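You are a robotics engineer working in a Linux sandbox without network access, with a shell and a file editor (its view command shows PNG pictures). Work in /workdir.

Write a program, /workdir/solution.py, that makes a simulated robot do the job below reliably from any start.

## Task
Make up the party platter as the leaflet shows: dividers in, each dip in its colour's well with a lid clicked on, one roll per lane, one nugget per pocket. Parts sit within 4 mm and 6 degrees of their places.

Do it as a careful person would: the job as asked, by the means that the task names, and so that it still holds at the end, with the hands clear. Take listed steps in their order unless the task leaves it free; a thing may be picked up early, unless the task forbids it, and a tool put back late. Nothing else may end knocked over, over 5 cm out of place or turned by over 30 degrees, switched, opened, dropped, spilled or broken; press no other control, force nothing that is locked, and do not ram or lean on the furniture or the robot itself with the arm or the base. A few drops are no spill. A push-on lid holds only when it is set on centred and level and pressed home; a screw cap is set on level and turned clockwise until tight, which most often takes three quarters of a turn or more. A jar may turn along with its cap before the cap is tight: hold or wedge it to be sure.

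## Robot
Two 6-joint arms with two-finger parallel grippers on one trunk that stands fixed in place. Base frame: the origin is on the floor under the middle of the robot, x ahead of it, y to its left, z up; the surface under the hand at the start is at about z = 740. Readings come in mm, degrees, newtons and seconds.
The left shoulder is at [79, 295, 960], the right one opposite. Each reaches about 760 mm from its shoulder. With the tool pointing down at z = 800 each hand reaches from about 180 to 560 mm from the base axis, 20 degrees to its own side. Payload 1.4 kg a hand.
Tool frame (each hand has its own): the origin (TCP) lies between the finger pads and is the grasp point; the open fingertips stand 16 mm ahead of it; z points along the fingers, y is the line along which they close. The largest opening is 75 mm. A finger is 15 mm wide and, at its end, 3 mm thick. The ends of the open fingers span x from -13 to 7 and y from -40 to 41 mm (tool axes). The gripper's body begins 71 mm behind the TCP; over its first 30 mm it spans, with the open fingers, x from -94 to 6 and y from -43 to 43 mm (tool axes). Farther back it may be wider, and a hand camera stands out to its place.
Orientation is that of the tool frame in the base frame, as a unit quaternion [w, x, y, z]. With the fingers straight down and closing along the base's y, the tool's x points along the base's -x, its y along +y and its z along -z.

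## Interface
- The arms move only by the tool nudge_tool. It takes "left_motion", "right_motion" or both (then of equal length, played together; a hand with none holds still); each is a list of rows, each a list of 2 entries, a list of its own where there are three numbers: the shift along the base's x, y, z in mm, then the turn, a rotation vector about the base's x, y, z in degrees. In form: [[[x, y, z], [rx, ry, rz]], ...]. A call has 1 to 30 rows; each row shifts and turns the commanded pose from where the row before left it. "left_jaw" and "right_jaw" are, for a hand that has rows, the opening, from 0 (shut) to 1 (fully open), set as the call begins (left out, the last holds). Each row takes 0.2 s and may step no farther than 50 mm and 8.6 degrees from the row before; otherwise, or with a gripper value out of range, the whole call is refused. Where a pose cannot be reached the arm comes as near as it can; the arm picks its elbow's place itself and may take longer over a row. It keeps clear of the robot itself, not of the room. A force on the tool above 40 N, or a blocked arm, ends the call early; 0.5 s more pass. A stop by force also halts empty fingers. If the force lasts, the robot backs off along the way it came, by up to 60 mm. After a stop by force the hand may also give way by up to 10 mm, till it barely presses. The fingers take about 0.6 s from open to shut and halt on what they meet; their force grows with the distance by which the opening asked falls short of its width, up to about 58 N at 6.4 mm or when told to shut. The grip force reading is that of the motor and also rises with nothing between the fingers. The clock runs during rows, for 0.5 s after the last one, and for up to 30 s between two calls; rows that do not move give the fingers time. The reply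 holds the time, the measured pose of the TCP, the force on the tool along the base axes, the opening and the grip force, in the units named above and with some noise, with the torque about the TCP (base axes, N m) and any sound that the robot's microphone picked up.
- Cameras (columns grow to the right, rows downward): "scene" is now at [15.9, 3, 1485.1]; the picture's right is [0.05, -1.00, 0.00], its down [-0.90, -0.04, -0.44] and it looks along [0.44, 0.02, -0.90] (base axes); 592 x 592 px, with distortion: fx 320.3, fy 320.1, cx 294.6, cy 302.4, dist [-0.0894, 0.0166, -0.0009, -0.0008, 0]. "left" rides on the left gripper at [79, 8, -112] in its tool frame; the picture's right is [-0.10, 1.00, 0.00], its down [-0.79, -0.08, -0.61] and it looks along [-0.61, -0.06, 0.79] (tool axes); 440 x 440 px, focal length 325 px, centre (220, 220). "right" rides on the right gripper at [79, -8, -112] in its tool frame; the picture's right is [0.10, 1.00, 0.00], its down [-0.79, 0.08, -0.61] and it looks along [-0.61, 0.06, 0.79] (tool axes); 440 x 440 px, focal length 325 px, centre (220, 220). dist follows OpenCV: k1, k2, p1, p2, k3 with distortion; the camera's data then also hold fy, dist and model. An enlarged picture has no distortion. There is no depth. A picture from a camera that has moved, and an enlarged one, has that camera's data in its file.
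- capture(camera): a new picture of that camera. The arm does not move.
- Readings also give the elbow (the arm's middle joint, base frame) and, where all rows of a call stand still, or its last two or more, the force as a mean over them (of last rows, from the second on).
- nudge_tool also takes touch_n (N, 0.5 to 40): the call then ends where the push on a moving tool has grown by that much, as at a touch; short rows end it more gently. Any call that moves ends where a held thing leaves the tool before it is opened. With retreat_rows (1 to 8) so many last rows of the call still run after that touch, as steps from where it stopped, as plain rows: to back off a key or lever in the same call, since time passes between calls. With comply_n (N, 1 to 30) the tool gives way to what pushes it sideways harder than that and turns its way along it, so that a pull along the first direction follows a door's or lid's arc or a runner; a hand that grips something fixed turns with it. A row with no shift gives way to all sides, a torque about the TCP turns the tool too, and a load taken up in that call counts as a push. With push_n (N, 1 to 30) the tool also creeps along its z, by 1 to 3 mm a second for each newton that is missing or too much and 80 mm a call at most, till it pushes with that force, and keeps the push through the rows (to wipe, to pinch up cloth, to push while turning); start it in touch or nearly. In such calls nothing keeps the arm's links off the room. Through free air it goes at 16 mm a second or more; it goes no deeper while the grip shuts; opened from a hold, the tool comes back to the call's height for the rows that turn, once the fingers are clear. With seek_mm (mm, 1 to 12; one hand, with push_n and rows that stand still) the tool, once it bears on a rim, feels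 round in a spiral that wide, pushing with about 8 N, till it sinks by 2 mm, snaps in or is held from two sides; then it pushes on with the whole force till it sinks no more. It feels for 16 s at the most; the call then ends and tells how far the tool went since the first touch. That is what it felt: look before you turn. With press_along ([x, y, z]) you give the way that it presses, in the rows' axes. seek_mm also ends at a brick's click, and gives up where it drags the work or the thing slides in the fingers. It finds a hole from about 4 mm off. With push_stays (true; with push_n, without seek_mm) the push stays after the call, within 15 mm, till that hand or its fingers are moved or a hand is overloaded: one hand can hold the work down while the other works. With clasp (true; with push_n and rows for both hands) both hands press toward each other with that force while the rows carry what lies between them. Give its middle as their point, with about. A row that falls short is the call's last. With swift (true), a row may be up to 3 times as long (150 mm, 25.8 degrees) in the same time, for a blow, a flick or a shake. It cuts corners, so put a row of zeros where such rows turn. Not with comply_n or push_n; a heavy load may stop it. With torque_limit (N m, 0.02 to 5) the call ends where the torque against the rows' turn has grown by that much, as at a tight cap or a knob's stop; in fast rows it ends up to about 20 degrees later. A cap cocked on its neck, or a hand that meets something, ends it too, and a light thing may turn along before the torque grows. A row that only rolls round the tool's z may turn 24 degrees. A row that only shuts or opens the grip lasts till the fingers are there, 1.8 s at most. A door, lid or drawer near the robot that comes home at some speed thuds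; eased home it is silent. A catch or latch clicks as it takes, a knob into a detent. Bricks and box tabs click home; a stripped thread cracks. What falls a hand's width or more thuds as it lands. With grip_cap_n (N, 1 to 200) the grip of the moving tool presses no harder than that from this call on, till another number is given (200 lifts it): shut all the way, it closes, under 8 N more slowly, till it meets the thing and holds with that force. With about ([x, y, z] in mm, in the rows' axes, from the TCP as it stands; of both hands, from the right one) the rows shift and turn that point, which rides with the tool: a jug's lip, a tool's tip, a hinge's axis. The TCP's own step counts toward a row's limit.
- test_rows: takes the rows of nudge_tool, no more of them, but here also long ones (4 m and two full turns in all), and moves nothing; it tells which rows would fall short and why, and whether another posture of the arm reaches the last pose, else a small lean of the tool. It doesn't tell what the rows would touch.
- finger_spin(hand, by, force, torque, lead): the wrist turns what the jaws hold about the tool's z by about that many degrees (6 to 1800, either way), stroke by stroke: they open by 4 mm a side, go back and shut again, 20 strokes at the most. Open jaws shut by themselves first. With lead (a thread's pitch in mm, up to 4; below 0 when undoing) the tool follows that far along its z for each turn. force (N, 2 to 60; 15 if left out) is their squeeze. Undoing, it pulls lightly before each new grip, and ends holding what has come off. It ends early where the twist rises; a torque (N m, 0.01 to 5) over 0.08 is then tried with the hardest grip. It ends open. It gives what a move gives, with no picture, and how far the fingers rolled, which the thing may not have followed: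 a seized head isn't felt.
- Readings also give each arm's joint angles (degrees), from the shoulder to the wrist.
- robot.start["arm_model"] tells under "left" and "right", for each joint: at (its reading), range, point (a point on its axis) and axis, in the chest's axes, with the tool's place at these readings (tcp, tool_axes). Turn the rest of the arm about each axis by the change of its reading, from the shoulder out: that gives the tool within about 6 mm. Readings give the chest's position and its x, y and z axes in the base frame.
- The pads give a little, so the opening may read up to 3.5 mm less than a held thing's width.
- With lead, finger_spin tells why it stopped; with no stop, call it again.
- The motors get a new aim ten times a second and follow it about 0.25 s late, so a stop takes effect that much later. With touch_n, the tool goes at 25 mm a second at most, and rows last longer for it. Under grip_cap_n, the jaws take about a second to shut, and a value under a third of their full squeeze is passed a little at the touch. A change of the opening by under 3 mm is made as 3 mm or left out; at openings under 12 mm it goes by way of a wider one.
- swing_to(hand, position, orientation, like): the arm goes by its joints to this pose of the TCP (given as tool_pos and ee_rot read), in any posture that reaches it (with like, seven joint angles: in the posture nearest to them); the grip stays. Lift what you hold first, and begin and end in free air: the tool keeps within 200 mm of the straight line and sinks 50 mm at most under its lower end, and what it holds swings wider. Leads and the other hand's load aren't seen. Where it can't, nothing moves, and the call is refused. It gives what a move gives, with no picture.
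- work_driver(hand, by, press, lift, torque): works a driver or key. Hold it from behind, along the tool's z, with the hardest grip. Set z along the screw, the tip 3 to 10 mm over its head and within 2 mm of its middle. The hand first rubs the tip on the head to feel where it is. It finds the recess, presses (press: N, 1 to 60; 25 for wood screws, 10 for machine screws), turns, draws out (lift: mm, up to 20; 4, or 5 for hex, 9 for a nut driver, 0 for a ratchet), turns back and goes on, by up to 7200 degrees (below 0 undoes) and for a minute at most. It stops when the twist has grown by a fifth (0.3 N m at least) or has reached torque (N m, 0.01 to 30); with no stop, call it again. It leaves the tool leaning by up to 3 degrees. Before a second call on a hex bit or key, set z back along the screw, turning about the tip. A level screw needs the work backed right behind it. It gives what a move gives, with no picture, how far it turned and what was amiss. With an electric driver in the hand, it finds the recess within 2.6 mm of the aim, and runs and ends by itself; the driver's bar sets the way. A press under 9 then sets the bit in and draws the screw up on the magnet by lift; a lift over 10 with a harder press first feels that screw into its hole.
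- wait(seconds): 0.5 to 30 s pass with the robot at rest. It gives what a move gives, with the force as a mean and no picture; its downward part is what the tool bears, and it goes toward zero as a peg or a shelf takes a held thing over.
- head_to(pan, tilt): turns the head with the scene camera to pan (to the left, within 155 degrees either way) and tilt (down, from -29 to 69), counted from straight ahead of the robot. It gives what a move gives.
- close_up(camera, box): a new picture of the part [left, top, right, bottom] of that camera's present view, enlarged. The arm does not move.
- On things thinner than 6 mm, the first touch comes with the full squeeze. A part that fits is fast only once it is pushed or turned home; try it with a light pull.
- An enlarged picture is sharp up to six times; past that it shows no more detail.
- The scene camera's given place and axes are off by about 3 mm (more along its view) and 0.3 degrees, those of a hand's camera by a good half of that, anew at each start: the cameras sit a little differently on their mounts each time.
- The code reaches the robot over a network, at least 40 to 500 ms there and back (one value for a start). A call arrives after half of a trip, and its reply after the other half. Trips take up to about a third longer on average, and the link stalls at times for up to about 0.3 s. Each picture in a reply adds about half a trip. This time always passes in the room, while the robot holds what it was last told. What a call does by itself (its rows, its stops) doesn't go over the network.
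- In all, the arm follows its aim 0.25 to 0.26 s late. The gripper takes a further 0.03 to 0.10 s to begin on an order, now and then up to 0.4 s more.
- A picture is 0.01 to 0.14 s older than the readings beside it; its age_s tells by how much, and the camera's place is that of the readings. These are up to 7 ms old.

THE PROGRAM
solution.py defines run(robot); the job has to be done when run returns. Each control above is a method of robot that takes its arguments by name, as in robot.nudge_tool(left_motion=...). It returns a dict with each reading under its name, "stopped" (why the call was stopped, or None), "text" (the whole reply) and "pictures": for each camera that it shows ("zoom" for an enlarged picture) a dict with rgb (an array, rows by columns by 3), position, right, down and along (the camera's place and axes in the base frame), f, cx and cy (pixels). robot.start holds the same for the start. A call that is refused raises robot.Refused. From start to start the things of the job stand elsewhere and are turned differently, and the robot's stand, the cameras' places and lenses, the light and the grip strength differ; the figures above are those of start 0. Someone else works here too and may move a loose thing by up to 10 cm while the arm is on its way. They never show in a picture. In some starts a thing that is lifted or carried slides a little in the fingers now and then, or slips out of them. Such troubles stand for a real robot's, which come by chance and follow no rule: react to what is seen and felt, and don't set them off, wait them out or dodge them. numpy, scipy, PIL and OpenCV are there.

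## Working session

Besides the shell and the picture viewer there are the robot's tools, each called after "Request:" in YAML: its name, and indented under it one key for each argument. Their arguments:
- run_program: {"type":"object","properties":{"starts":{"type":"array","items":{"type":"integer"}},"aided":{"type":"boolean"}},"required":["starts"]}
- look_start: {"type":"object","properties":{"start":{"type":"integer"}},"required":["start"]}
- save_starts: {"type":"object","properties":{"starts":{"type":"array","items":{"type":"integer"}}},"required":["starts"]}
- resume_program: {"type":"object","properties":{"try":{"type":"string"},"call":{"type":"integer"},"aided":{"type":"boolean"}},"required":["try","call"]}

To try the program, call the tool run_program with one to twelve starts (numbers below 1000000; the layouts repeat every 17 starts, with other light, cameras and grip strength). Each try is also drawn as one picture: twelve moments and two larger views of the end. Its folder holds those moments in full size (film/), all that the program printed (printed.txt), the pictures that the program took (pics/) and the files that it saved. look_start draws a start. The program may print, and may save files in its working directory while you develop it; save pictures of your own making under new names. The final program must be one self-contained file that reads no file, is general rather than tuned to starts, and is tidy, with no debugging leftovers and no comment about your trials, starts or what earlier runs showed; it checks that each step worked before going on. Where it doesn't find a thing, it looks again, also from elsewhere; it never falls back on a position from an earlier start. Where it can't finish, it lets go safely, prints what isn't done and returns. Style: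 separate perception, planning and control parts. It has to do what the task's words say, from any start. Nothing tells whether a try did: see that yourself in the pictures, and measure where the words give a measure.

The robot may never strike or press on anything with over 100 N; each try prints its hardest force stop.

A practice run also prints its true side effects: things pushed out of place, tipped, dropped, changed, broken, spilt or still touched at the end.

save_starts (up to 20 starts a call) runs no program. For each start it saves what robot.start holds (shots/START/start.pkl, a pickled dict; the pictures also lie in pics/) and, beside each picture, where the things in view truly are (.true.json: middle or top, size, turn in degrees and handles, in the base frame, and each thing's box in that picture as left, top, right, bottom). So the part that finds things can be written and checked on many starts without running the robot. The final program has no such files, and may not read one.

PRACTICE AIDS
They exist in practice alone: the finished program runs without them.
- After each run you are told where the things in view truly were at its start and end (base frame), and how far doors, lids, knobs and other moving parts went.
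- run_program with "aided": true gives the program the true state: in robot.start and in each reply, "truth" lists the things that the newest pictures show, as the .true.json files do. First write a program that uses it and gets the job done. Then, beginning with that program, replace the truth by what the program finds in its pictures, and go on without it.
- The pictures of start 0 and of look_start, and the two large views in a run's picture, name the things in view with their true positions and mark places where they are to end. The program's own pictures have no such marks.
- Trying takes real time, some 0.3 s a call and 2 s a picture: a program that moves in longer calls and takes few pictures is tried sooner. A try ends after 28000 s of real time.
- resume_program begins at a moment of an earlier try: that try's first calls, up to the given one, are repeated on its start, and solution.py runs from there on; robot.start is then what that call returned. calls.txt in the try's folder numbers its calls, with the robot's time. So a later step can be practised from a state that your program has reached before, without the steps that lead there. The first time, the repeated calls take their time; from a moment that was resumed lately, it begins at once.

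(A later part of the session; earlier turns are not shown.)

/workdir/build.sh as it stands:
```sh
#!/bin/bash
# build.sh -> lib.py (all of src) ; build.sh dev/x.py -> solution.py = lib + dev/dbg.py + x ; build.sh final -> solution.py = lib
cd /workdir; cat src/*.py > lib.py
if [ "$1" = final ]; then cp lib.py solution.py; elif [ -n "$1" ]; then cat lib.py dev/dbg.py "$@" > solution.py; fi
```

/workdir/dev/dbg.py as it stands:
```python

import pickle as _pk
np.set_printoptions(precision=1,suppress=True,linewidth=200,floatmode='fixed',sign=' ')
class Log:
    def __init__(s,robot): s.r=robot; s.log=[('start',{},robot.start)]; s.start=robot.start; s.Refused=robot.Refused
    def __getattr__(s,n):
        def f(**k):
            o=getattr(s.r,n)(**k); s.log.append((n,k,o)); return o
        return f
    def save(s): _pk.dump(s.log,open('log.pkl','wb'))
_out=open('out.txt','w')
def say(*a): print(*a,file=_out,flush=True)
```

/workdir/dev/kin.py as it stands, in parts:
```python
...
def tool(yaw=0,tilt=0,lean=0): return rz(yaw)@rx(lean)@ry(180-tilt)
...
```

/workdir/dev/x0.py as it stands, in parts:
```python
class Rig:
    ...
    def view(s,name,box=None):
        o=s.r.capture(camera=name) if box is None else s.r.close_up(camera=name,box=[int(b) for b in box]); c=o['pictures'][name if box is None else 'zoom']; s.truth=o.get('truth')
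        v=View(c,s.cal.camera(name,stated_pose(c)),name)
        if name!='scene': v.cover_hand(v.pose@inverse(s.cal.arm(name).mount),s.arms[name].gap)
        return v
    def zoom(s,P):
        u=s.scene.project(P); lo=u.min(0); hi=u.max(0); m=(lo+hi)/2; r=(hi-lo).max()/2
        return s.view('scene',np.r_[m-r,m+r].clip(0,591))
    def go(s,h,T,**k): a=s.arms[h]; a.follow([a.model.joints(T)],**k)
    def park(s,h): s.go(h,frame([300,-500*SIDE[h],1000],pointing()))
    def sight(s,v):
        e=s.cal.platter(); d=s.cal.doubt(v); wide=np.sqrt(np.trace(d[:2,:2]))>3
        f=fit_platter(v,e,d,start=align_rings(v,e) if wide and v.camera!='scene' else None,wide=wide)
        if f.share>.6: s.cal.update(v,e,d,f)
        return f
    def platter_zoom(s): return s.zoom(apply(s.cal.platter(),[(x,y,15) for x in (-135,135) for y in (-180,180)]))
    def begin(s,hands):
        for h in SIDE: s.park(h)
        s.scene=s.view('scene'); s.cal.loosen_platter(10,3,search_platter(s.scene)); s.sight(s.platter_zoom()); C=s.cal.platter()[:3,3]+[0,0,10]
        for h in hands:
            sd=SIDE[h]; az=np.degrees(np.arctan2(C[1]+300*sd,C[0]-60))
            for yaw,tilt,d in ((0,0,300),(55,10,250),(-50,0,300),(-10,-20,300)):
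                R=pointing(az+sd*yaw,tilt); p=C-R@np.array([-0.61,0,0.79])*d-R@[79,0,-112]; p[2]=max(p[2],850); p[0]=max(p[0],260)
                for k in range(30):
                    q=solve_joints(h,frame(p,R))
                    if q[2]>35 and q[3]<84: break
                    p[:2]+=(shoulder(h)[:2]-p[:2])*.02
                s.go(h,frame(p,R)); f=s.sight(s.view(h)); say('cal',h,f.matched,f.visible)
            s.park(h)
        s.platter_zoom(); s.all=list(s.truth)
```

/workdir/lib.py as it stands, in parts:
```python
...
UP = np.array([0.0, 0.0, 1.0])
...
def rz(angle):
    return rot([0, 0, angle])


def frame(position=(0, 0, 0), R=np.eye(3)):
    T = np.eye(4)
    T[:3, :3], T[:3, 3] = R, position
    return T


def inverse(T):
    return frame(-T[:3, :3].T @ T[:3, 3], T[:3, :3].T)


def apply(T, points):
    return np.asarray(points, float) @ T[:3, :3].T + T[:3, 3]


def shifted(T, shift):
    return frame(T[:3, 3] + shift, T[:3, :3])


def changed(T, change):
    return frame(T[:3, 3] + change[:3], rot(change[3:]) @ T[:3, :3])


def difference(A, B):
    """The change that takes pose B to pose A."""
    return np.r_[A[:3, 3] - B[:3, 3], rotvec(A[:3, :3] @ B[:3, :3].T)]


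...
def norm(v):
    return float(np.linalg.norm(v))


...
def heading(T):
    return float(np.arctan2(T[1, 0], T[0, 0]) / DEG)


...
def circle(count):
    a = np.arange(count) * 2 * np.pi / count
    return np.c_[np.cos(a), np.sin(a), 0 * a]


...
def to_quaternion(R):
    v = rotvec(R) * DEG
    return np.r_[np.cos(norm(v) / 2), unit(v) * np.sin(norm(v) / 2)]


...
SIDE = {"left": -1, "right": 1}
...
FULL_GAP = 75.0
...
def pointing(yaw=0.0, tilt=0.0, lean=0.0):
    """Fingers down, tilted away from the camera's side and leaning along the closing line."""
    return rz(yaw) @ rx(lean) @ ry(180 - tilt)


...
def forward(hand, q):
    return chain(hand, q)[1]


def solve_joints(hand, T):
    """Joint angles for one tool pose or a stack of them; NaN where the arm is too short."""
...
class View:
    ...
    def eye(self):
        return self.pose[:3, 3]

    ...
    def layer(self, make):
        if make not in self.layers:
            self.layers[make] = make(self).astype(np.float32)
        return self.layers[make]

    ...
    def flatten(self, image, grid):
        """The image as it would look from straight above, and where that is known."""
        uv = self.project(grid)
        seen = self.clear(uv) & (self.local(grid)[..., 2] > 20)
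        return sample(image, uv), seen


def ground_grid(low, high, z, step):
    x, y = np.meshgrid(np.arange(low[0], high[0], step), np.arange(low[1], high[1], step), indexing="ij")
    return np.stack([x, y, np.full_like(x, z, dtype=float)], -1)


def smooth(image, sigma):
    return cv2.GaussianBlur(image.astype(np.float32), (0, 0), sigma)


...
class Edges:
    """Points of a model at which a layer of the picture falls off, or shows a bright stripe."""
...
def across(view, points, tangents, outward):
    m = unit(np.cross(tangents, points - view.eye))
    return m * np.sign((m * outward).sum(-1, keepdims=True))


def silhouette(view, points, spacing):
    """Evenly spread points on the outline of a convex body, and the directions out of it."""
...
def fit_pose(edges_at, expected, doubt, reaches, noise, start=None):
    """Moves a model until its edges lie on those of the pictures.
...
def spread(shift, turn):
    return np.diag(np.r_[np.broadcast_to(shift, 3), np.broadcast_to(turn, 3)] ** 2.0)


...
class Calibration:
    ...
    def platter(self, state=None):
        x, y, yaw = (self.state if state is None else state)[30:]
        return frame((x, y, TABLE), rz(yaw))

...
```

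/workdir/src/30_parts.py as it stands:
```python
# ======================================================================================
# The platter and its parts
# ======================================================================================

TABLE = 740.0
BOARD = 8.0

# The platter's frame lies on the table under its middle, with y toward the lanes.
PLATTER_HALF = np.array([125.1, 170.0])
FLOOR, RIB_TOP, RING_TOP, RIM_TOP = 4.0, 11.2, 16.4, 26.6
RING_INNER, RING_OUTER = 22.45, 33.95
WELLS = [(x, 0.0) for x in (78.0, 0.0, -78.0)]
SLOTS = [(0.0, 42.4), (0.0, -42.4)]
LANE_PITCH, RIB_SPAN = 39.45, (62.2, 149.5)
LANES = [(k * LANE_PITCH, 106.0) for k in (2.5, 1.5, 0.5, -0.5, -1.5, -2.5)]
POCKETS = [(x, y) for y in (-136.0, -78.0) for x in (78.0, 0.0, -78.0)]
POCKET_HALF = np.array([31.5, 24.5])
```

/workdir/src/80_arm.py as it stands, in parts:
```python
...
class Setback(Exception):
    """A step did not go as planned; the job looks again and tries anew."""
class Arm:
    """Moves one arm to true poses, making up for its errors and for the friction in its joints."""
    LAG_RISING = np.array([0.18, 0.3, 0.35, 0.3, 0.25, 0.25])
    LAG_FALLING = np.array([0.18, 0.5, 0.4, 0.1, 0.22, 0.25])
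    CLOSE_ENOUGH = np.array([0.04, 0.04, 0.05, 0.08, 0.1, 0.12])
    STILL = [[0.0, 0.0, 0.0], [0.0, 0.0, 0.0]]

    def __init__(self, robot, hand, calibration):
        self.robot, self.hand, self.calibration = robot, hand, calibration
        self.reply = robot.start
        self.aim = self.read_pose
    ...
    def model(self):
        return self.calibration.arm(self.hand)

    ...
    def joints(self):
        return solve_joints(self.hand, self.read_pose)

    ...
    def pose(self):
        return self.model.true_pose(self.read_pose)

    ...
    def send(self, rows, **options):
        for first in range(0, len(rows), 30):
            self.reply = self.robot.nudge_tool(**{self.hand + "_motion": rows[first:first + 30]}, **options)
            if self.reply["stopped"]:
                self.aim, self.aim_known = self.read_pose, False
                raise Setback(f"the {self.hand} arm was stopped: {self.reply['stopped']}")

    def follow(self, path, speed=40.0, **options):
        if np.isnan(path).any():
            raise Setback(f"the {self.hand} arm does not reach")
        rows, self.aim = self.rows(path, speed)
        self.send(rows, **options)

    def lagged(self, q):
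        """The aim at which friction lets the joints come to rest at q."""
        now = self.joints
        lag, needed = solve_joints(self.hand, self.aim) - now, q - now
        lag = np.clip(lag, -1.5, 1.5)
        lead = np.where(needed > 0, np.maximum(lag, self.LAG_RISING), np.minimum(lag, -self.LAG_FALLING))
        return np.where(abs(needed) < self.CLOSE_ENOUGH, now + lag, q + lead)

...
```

```bash
cd /workdir; cat >> src/30_parts.py <<'E'
@dataclass(frozen=True, eq=False)
class Kind:
    """A sort of part. Its frame lies in its middle, with x along its length and z up."""
    name: str
    count: int
    half: np.ndarray
    hull: np.ndarray
    round: bool
    grip_force: float
    tip_heights: tuple         # of the fingertips over the part's foot, the best first


def lathe(*rings):
    return np.vstack([circle(16) * radius + UP * z for radius, z in rings])


def roll_hull():
    section = circle(16)[:, :2]
    section = section / (abs(section) ** 2.4).sum(1, keepdims=True) ** (1 / 2.4) * [14.2, 11.4]
    return np.vstack([np.c_[np.full(16, x), section * size]
                      for x, size in ((-49.8, 0.75), (-45.3, 1), (45.3, 1), (49.8, 0.75))])


NUGGET_HULL = np.array([
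    [4, 0, 11], [-5.5, 3.5, 11], [1, -7, 10.5], [6.5, 6, 9.5], [-12.5, -1.5, 10.5], [12, -5.5, 10],
    [-4, 10, 8.5], [15, 4, 7.5], [7.5, -12.5, 8], [6, 12.5, 6], [-16, -7, 6], [0, -16, 5], [16.5, 11, 3],
    [-21, 1, 3.5], [18, -14.5, 3.5], [-2, 18, 3], [-18, -15, -0.5], [5, -17.5, 3.5], [10.5, 15.5, 2],
    [24.5, -8, 2], [-10.5, 16, 0.5], [21.5, 12, -2], [-23, 2.5, -1.5], [5, 18, 0], [-21.5, -12.5, -2],
    [-24, -0.5, -1], [23.5, -11, -4.5], [-4.5, 17.5, -4.5], [-16, -15, -6.5], [23.5, 6.5, -5.5],
    [5.5, -17.5, -5], [-23, -6.5, -7], [24, -8.5, -7], [-7.5, 16, -8], [-3.5, -15.5, -8.5], [21.5, 14, -8],
    [-23.5, 3, -7], [15, -15, -7], [16, -6.5, -9], [-7, -12, -11], [-13, 3.5, -10], [3, 8, -10.5],
    [7, -1, -11], [-2.5, 2.5, -11]])
BOX_CORNERS = np.array(list(itertools.product((-1.0, 1.0), repeat=3)))

DIVIDER = Kind("divider", 2, np.array([120, 2, 19.0]), BOX_CORNERS * [120, 2, 19], False, 30, (17,))
CUP = Kind("dip", 3, np.array([25.5, 25.5, 16]), lathe((20, -16), (25.5, 16)), True, 10, (18,))
LID = Kind("lid", 3, np.array([28.7, 28.7, 4.4]), lathe((28.7, -4.4), (28.7, 4.4)), True, 10, (2,))
ROLL = Kind("roll", 6, np.array([50.3, 14.3, 11.5]), roll_hull(), False, 4.5, (6,))
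NUGGET = Kind("nugget", 6, np.array([24.3, 17.8, 11]), NUGGET_HULL, False, 4.5, (4,))
SAUCE_RADIUS, SAUCE_LEVEL = 23.3, 11.0
LID_INNER = 26.1


@dataclass(eq=False)
class Part:
    kind: Kind
    pose: np.ndarray
    colour: str = ""

    @property
    def centre(self):
        return self.pose[:3, 3]

    @property
    def corners(self):
        return apply(self.pose, self.kind.hull)


E
cat > src/55_sight.py <<'E'
# ======================================================================================
# Perception: the parts
# ======================================================================================

def browning(view):
    rgb = smooth(view.rgb, 0.8)
    return (rgb[..., 0] - rgb[..., 2]) / (rgb.max(2) + 12)


def greenness(view):
    rgb = smooth(view.rgb, 0.7)
    return np.clip((rgb[..., 1] - np.maximum(rgb[..., 0], rgb[..., 2])) / (rgb.max(2) + 12), -0.02, 0.2)


def whiteness(view):
    return np.log(smooth(view.rgb.min(2), 0.6) + 20)


def ring_edges(view, pose, radius, z, side, layer, least):
    ring = circle(60)
    points, outward = apply(pose, ring * radius + UP * z), ring @ pose[:3, :3].T
    return Edges(points, across(view, points, np.cross(pose[:3, 2], outward), outward * side), layer, least)


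def part_edges(view, kind, pose):
    if kind is LID:
        return [ring_edges(view, pose, radius, LID.half[2], side, whiteness, 0.03)
                for radius, side in ((LID.half[0], 1), (LID_INNER, -1))]
    if kind is CUP:
        return [ring_edges(view, pose, SAUCE_RADIUS, SAUCE_LEVEL, 1, colourfulness, 0.04)]
    points, outward = silhouette(view, apply(pose, kind.hull), 2.0)
    return [Edges(points, outward, greenness, 0.025) if kind is DIVIDER else Edges(points, outward, browning, 0.04)]


def fit_part(kind, views, expected, doubt, start=None, reach=5.0):
    """views: pairs of a view and the mask of what hides the part in it."""
    noise = 0.8 if kind in (ROLL, NUGGET) else 0.4

    def edges_at(pose):
        return [(view, edges, covered) for view, covered in views for edges in part_edges(view, kind, pose)]

    return fit_pose(edges_at, expected, doubt, np.geomspace(reach, 2.5 * noise, 4), noise, start)


E
python3 - <<'E'
s=open('/workdir/src/80_arm.py').read()
a=s.index('    def lagged'); 
s=s[:a]+'''    def swing(self, q):
        """Goes to joint angles by the robot's own means, after which its aim is known exactly."""
        self.aim, self.aim_known = forward(self.hand, q), True
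        self.reply = self.robot.swing_to(hand=self.hand, position=self.aim[:3, 3].tolist(),
                                         orientation=to_quaternion(self.aim[:3, :3]).tolist(),
                                         like=np.insert(q, 2, 0.0).tolist())

    def glide(self, goal, speed=10.0, correct=False, **options):
        """Moves the tool along a straight line; with `correct`, by just what is still missing."""
        q = self.model.joints(goal)
        if np.isnan(q).any():
            raise Setback(f"the {self.hand} arm does not reach")
        end = forward(self.hand, q)
        if correct:
            end = changed(self.aim, difference(end, self.read_pose))
        way = difference(end, self.aim)
        count = int(max(norm(way[:3]) / 15, norm(way[3:]) / 5)) + 1
        self.follow([solve_joints(self.hand, changed(self.aim, way * k / count)) for k in range(1, count + 1)],
                    speed, **options)

    def descend(self, goal, heights, way=UP):
        """Comes down on a pose in stages, each of which makes up for the miss of the one before."""
        for height in heights:
            self.glide(shifted(goal, way * height), 2.5, correct=True)

    def set_gap(self, gap, force=200):
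        self.send([self.STILL] * 3, **{self.hand + "_jaw": float(np.clip(gap / FULL_GAP, 0, 1))}, grip_cap_n=force)


'''
a=s.index('    LAG_RISING'); b=s.index('    STILL')
s=s[:a]+s[b:]
open('/workdir/src/80_arm.py','w').write(s)
s=open('/workdir/dev/x0.py').read()
s=s.replace("        for h in SIDE: s.park(h)\n","        for h in SIDE: s.park(h); s.arms[h].swing(s.arms[h].joints)\n")
s+='''    def rep(s,h,tag,g=None):
        a=s.arms[h]; o=a.reply; say(tag,'t',o['t'],'miss',difference(a.pose,g) if g is not None else a.pose[:3,3],'lag',difference(a.aim,a.read_pose)[:3],'F',o[h+'_contact_force'],'gap',a.gap,o[h+'_finger_force'],{k:v for k,v in o.items() if k.split('_')[0].split()[0] not in('left','right','chest','head','t','text','truth','pictures') and v})
    def tr(s,name,p):
        s.platter_zoom(); t=min([t for t in s.truth if name in t['name']] or [dict(centre=[0,0,0])],key=lambda t:norm(np.array(t['centre'])-p)); say('   truth',t)
    def held(s,kind,v,tool,rel,extra=()):
        R=np.kron(np.eye(2),tool[:3,:3]); f=fit_part(kind,[(w,None) for w in (v,*extra)],tool@rel,R@spread([3,1.5,3],[3,6,4])@R.T); r=inverse(tool)@f.pose; say('   held',difference(r,rel),f.matched,f.visible); return r
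'''
open('/workdir/dev/x0.py','w').write(s)
E
cat > dev/x2.py <<'E'
def lids(v):
    g=ground_grid((200,-460),(560,-100),757,1.); a=ground_grid((-36,-36),(37,37),0,1.); r=np.hypot(a[...,0],a[...,1])
    im=v.flatten(v.layer(whiteness),g)[0]; b=(abs(r-27.4)<1.3); o=(abs(r-27.4)<5)&(abs(r-27.4)>2.5)
    s=cv2.filter2D(im,-1,(b/b.sum()-o/o.sum()).astype(np.float32)); out=[]
    for i in range(3):
        j=np.unravel_index(s.argmax(),s.shape); out.append(g[j]); s[np.linalg.norm(g-g[j],axis=2)<45]=-9
    return out
def cups(v):
    g=ground_grid((200,-460),(600,G.cal.state[31]-180),775,1.); a=ground_grid((-36,-36),(37,37),0,1.); r=np.hypot(a[...,0],a[...,1])
    im=v.flatten(v.layer(colourfulness),g)[0]; b=(r<22)&(r>14); o=(r>26)&(r<33)
    s=cv2.filter2D(im,-1,(b/b.sum()-o/o.sum()).astype(np.float32)); out=[]
    for i in range(3):
        j=np.unravel_index(s.argmax(),s.shape); out.append(g[j]); s[np.linalg.norm(g-g[j],axis=2)<45]=-9
    return out
def pick(h,kind,P,yaw,gap,extra=()):
    a=G.arms[h]; tcp=lambda P: frame(P[:3,3]+UP*(-kind.half[2]+kind.tip_heights[0]+16),pointing(heading(P)*(not kind.round)+yaw))
    G.go(h,shifted(tcp(P),UP*80),**{h+'_jaw':1}); a.glide(shifted(tcp(P),UP*40)); v=G.view(h)
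    f=fit_part(kind,[(w,None) for w in (v,*extra)],P,spread([6,6,1],[1,1,5]),reach=8); say(kind.name,'seen',difference(f.pose,P),f.matched,f.visible); P=f.pose
    a.set_gap(gap); g=tcp(P); a.descend(g,(12,4,0)); G.rep(h,' at',g); a.set_gap(0,kind.grip_force); G.rep(h,' shut',g); rel=inverse(a.pose)@P
    a.glide(shifted(g,UP*12),2.5); G.rep(h,' up12',shifted(g,UP*12)); a.glide(shifted(g,UP*80)); G.rep(h,' up',shifted(g,UP*80)); return rel
def hover(h,kind,goal,rel,up,scene=False):
    a=G.arms[h]; G.go(h,shifted(goal@inverse(rel),UP*85)); a.glide(shifted(goal@inverse(rel),UP*up)); v=G.view(h); f=G.sight(v); tool=v.pose@inverse(a.model.mount); say('   platter',f.matched,f.visible,difference(tool,a.pose))
    rel=G.held(kind,v,tool,rel,[G.platter_zoom()] if scene else []); return inverse(a.pose)@tool@rel
def run(robot):
    global G
    robot=Log(robot); G=Rig(robot); h='right'
    try:
        G.begin([h]); a=G.arms[h]; C=G.cal.platter()[:3,3]; zb=G.zoom([(x,y,750) for x in (C[0]-200,C[0]+220) for y in (C[1]-500,C[1]-150)])
        D=[t for t in G.all if 'divider' in t['name']]
        for t,slot in zip(D,SLOTS):
            rel=pick(h,DIVIDER,frame(t['centre'],rz(t['yaw']+90)),0,22,[zb]); goal=lambda:G.cal.platter()@frame((*slot,FLOOR+19))
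            rel=hover(h,DIVIDER,goal(),rel,40,True); g=goal()@inverse(rel)
            for z in (32,26,21,16,8,3,0,-2): a.descend(g,[z]); G.rep(h,' down%d'%z,shifted(g,UP*z))
            a.set_gap(16); G.rep(h,' open',g); a.glide(shifted(g,UP*80)); G.park(h); G.tr('divider',goal()[:3,3]); say('   goal',goal()[:3,3],heading(goal()))
        CP=[]
        for p,well in zip(sorted(cups(zb),key=lambda p:-p[0]),(WELLS[1],WELLS[2],WELLS[0])):
            rel=pick(h,CUP,frame(p-UP*11),0,68); goal=lambda:G.cal.platter()@frame((*well,FLOOR+16),rz(30))
            rel=hover(h,CUP,goal(),rel,28); g=goal()@inverse(rel)
            for z in (18,8,3,0): a.descend(g,[z]); G.rep(h,' down%d'%z,shifted(g,UP*z))
            a.set_gap(58); G.rep(h,' open',g); a.glide(shifted(g,UP*40)); v=G.view(h); G.sight(v); f=fit_part(CUP,[(v,None)],goal(),spread([3,3,1],1)); say('   cup in well',difference(f.pose,goal()),f.matched,f.visible); CP.append(f.pose)
            a.glide(shifted(g,UP*80)); G.park(h); G.tr('cup',goal()[:3,3]); say('   goal',goal()[:3,3])
        for p,cp in zip(lids(zb),CP):
            rel=pick(h,LID,frame(p-UP*4.4),0,72); goal=frame(cp[:3,3]+UP*(16+4.4),rz(30))
            rel=hover(h,LID,goal,rel,14); g=goal@inverse(rel)
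            for z in (7,2,-2,-5,-8): a.descend(g,[z]) if z>-3 else a.glide(changed(a.pose,np.r_[0,0,-3,0,0,0]),2.5,True); G.rep(h,' down%d'%z,g)
            G.view(h); a.set_gap(64); G.rep(h,' open',g); a.glide(shifted(g,UP*30)); v=G.view(h); G.sight(v); f=fit_part(LID,[(v,None)],shifted(goal,-UP*4),spread([3,3,3],4)); say('   lid on cup',difference(f.pose,goal),f.matched,f.visible)
            a.set_gap(0); t=frame(goal[:3,3]+UP*(4.4+16),g[:3,:3]); a.descend(t,(4,-2))
            for k in range(7): a.glide(shifted(a.pose,-UP*2.5),2.5,True); G.rep(h,' press',t)
            a.glide(shifted(g,UP*30),**{h+'_jaw':1}); v=G.view(h); G.sight(v); f=fit_part(LID,[(v,None)],shifted(goal,-UP*4),spread([3,3,3],4)); say('   lid on cup',difference(f.pose,goal),f.matched,f.visible)
            a.glide(shifted(g,UP*80))
        G.park(h)
    except Setback as e: say('SETBACK',e); G.rep(h,'')
    finally: robot.save()
E
./build.sh dev/x0.py dev/x2.py
```

```text
(no output)
```

Request:
run_program:
  starts: [12]
  aided: true

```text
start 12: the program ran to its end; ended at 43 s after 27 calls; force stops 0; side effects: party divider0 is still touched; picture: runs/011_start12/film.png
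truly, at the start (base frame, mm): party platter middle [440.0, -21.0, 755.0], turned -89.0 degrees; platter divider middle [390.0, -408.0, 767.0], turned -90.0 degrees; platter divider middle [390.0, -454.0, 767.0], turned -90.0 degrees; golden spring roll middle [226.0, 400.0, 760.0], turned 99.0 degrees; golden spring roll middle [306.0, 413.0, 760.0], turned -91.0 degrees; golden spring roll middle [350.0, 353.0, 760.0], turned -90.0 degrees; golden spring roll middle [399.0, 391.0, 760.0], turned 92.0 degrees; golden spring roll middle [466.0, 352.0, 760.0], turned -89.0 degrees; golden spring roll middle [524.0, 358.0, 760.0], turned -92.0 degrees; golden nugget middle [233.0, 224.0, 759.0], turned -86.0 degrees; golden nugget middle [291.0, 231.0, 759.0], turned -97.0 degrees; golden nugget middle [354.0, 247.0, 759.0], turned 89.0 degrees; golden nugget middle [407.0, 230.0, 759.0], turned -88.0 degrees; golden nugget middle [489.0, 200.0, 759.0], turned -84.0 degrees; golden nugget middle [654.0, 243.0, 751.0], turned -153.0 degrees; chilli dip cup middle [382.0, -254.0, 764.0], turned -90.0 degrees
truly, at the end (base frame, mm): party platter middle [440.0, -21.0, 755.0], turned -89.0 degrees; platter divider middle [389.0, -407.0, 844.0], turned -91.0 degrees; platter divider middle [390.0, -454.0, 767.0], turned -90.0 degrees; golden spring roll middle [226.0, 400.0, 760.0], turned 99.0 degrees; golden spring roll middle [306.0, 413.0, 760.0], turned -91.0 degrees; golden spring roll middle [350.0, 353.0, 760.0], turned -90.0 degrees; golden spring roll middle [399.0, 391.0, 760.0], turned 92.0 degrees; golden spring roll middle [466.0, 352.0, 760.0], turned -89.0 degrees; golden spring roll middle [524.0, 358.0, 760.0], turned -92.0 degrees; golden nugget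 middle [233.0, 224.0, 759.0], turned -86.0 degrees; golden nugget middle [291.0, 231.0, 759.0], turned -97.0 degrees; golden nugget middle [354.0, 247.0, 759.0], turned 89.0 degrees; golden nugget middle [407.0, 230.0, 759.0], turned -88.0 degrees; golden nugget middle [489.0, 200.0, 759.0], turned -84.0 degrees; golden nugget middle [654.0, 243.0, 751.0], turned -153.0 degrees; chilli dip cup middle [382.0, -254.0, 764.0], turned -90.0 degrees
```

```bash
cd /workdir; cut -c1-190 runs/011_start12/out.txt | sed 's/{}//; s/  */ /g'
```

```text
cal right 334 343
cal right 320 327
cal right 324 345
cal right 172 173
divider seen [ 4.3 -0.8 -3.0 2.0 0.2 -0.3] 343 472
 at t 35.9 miss [ 1.2 -0.8 0.1 -0.0 -0.3 -0.0] lag [-1.9 -0.7 -2.0] F [0.4, -0.2, 0.7] gap 22.4 0.1 
 shut t 37.9 miss [ 0.0 -0.3 -1.9 -0.0 -0.3 -0.1] lag [-0.8 -1.2 -0.0] F [-1.2, 1.2, 0.4] gap 3.4 32.2 
 up12 t 39.8 miss [-1.7 1.0 -4.8 0.1 0.3 -0.0] lag [ 1.7 -1.0 4.8] F [0.1, -0.4, -1.1] gap 3.4 32.0 
 up t 42.5 miss [-1.4 1.8 -4.3 0.0 0.2 -0.0] lag [ 1.4 -1.9 4.3] F [0.9, -0.5, -2.2] gap 3.4 32.1 
SETBACK the right arm does not reach
 t 42.5 miss [ 392.9 -407.0 853.7] lag [ 1.4 -1.9 4.3] F [0.9, -0.5, -2.2] gap 3.4 32.1 
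```

Request:
run_program:
  starts: [6]
  aided: true

```text
start 6: the program ran to its end; ended at 41 s after 27 calls; force stops 0; side effects: party divider0 is still touched; picture: runs/012_start6/film.png
truly, at the start (base frame, mm): party platter middle [347.0, 46.0, 755.0], turned -93.0 degrees; platter divider middle [338.0, -362.0, 767.0], turned -86.0 degrees; platter divider middle [342.0, -408.0, 767.0], turned -86.0 degrees; golden spring roll middle [183.0, 421.0, 760.0], turned -85.0 degrees; golden spring roll middle [241.0, 428.0, 760.0], turned -90.0 degrees; golden spring roll middle [299.0, 424.0, 760.0], turned -87.0 degrees; golden spring roll middle [357.0, 432.0, 760.0], turned -91.0 degrees; golden spring roll middle [415.0, 428.0, 760.0], turned -86.0 degrees; golden spring roll middle [509.0, 462.0, 759.0], turned -33.0 degrees; golden nugget middle [187.0, 332.0, 759.0], turned -88.0 degrees; golden nugget middle [183.0, 269.0, 759.0], turned 169.0 degrees; golden nugget middle [302.0, 270.0, 759.0], turned 177.0 degrees; golden nugget middle [346.0, 340.0, 759.0], turned -175.0 degrees; golden nugget middle [419.0, 297.0, 759.0], turned 88.0 degrees; golden nugget middle [632.0, 260.0, 751.0], turned -89.0 degrees; chilli dip cup middle [317.0, -210.0, 764.0], turned -86.0 degrees
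truly, at the end (base frame, mm): party platter middle [347.0, 46.0, 755.0], turned -93.0 degrees; platter divider middle [335.0, -362.0, 844.0], turned -86.0 degrees; platter divider middle [342.0, -408.0, 767.0], turned -86.0 degrees; golden spring roll middle [183.0, 421.0, 760.0], turned -85.0 degrees; golden spring roll middle [241.0, 428.0, 760.0], turned -90.0 degrees; golden spring roll middle [299.0, 424.0, 760.0], turned -87.0 degrees; golden spring roll middle [357.0, 432.0, 760.0], turned -91.0 degrees; golden spring roll middle [415.0, 428.0, 760.0], turned -86.0 degrees; golden spring roll middle [509.0, 462.0, 759.0], turned -33.0 degrees; golden nugget middle [187.0, 332.0, 759.0], turned -88.0 degrees; golden nugget middle [183.0, 269.0, 759.0], turned 169.0 degrees; golden nugget middle [302.0, 270.0, 759.0], turned 177.0 degrees; golden nugget middle [346.0, 340.0, 759.0], turned -175.0 degrees; golden nugget middle [419.0, 297.0, 759.0], turned 88.0 degrees; golden nugget middle [632.0, 260.0, 751.0], turned -89.0 degrees; chilli dip cup middle [317.0, -210.0, 764.0], turned -86.0 degrees
```

```bash
cd /workdir; cut -c1-190 runs/012_start6/out.txt | sed 's/{}//; s/  */ /g; s/lag \[[^]]*\]//'
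```

```text
cal right 355 365
cal right 334 343
cal right 340 354
cal right 192 215
divider seen [ 2.1 0.2 -0.8 0.3 0.3 0.4] 351 486
 at t 34.8 miss [ 0.2 -1.1 -0.4 0.1 0.1 -0.0]  F [3.4, 0.6, -0.4] gap 22.3 0.1 
 shut t 36.6 miss [ 0.4 -0.2 -0.4 -0.0 0.2 0.1]  F [-0.5, -0.3, 0.1] gap 3.2 31.6 
 up12 t 38.5 miss [-2.4 -0.8 -3.9 0.1 0.5 -0.0]  F [0.7, 0.1, -3.5] gap 3.2 31.1 
 up t 41.1 miss [-2.4 -0.1 -3.4 0.1 0.4 0.1]  F [-0.2, 0.4, -2.1] gap 3.2 31.5 
SETBACK the right arm does not reach
 t 41.1 miss [ 337.7 -361.9 856.8]  F [-0.2, 0.4, -2.1] gap 3.2 31.5 
```

```bash
cd /workdir; sed -i 's/pointing(heading(P)\*(not kind.round)+yaw))/pointing(heading(P)*(not kind.round)+yaw,15))/; s/tcp=lambda P: frame(P\[:3,3\]+UP/tcp=lambda P: frame(P[:3,3]-P[:3,0]*60*(kind is DIVIDER)+UP/; s/rz(30)/rz(45)/g' dev/x2.py; ./build.sh dev/x0.py dev/x2.py
```

```text
(no output)
```

Request:
run_program:
  starts: [6]
  aided: true

```text
start 6: the program ran to its end; ended at 436 s after 244 calls; force stops 0; side effects: none; picture: runs/013_start6/film.png
truly, at the start (base frame, mm): party platter middle [347.0, 46.0, 755.0], turned -93.0 degrees; platter divider middle [338.0, -362.0, 767.0], turned -86.0 degrees; platter divider middle [342.0, -408.0, 767.0], turned -86.0 degrees; golden spring roll middle [183.0, 421.0, 760.0], turned -85.0 degrees; golden spring roll middle [241.0, 428.0, 760.0], turned -90.0 degrees; golden spring roll middle [299.0, 424.0, 760.0], turned -87.0 degrees; golden spring roll middle [357.0, 432.0, 760.0], turned -91.0 degrees; golden spring roll middle [415.0, 428.0, 760.0], turned -86.0 degrees; golden spring roll middle [509.0, 462.0, 759.0], turned -33.0 degrees; golden nugget middle [187.0, 332.0, 759.0], turned -88.0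 degrees; golden nugget middle [183.0, 269.0, 759.0], turned 169.0 degrees; golden nugget middle [302.0, 270.0, 759.0], turned 177.0 degrees; golden nugget middle [346.0, 340.0, 759.0], turned -175.0 degrees; golden nugget middle [419.0, 297.0, 759.0], turned 88.0 degrees; golden nugget middle [632.0, 260.0, 751.0], turned -89.0 degrees; chilli dip cup middle [317.0, -210.0, 764.0], turned -86.0 degrees
truly, at the end (base frame, mm): party platter middle [347.0, 46.0, 755.0], turned -93.0 degrees; platter divider middle [350.0, 88.0, 765.0], turned -93.0 degrees; platter divider middle [346.0, 4.0, 776.0], turned -93.0 degrees; golden spring roll middle [183.0, 421.0, 760.0], turned -85.0 degrees; golden spring roll middle [241.0, 428.0, 760.0], turned -90.0 degrees; golden spring roll middle [299.0, 424.0, 760.0], turned -87.0 degrees; golden spring roll middle [357.0, 432.0, 760.0], turned -91.0 degrees; golden spring roll middle [415.0, 428.0, 760.0], turned -86.0 degrees; golden spring roll middle [509.0, 462.0, 759.0], turned -33.0 degrees; golden nugget middle [187.0, 332.0, 759.0], turned -88.0 degrees; golden nugget middle [183.0, 269.0, 759.0], turned 169.0 degrees; golden nugget middle [302.0, 270.0, 759.0], turned 177.0 degrees; golden nugget middle [346.0, 340.0, 759.0], turned -175.0 degrees; golden nugget middle [419.0, 297.0, 759.0], turned 88.0 degrees; golden nugget middle [632.0, 260.0, 751.0], turned -89.0 degrees; chilli dip cup middle [269.0, 50.0, 762.0], turned -44.0 degrees
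```

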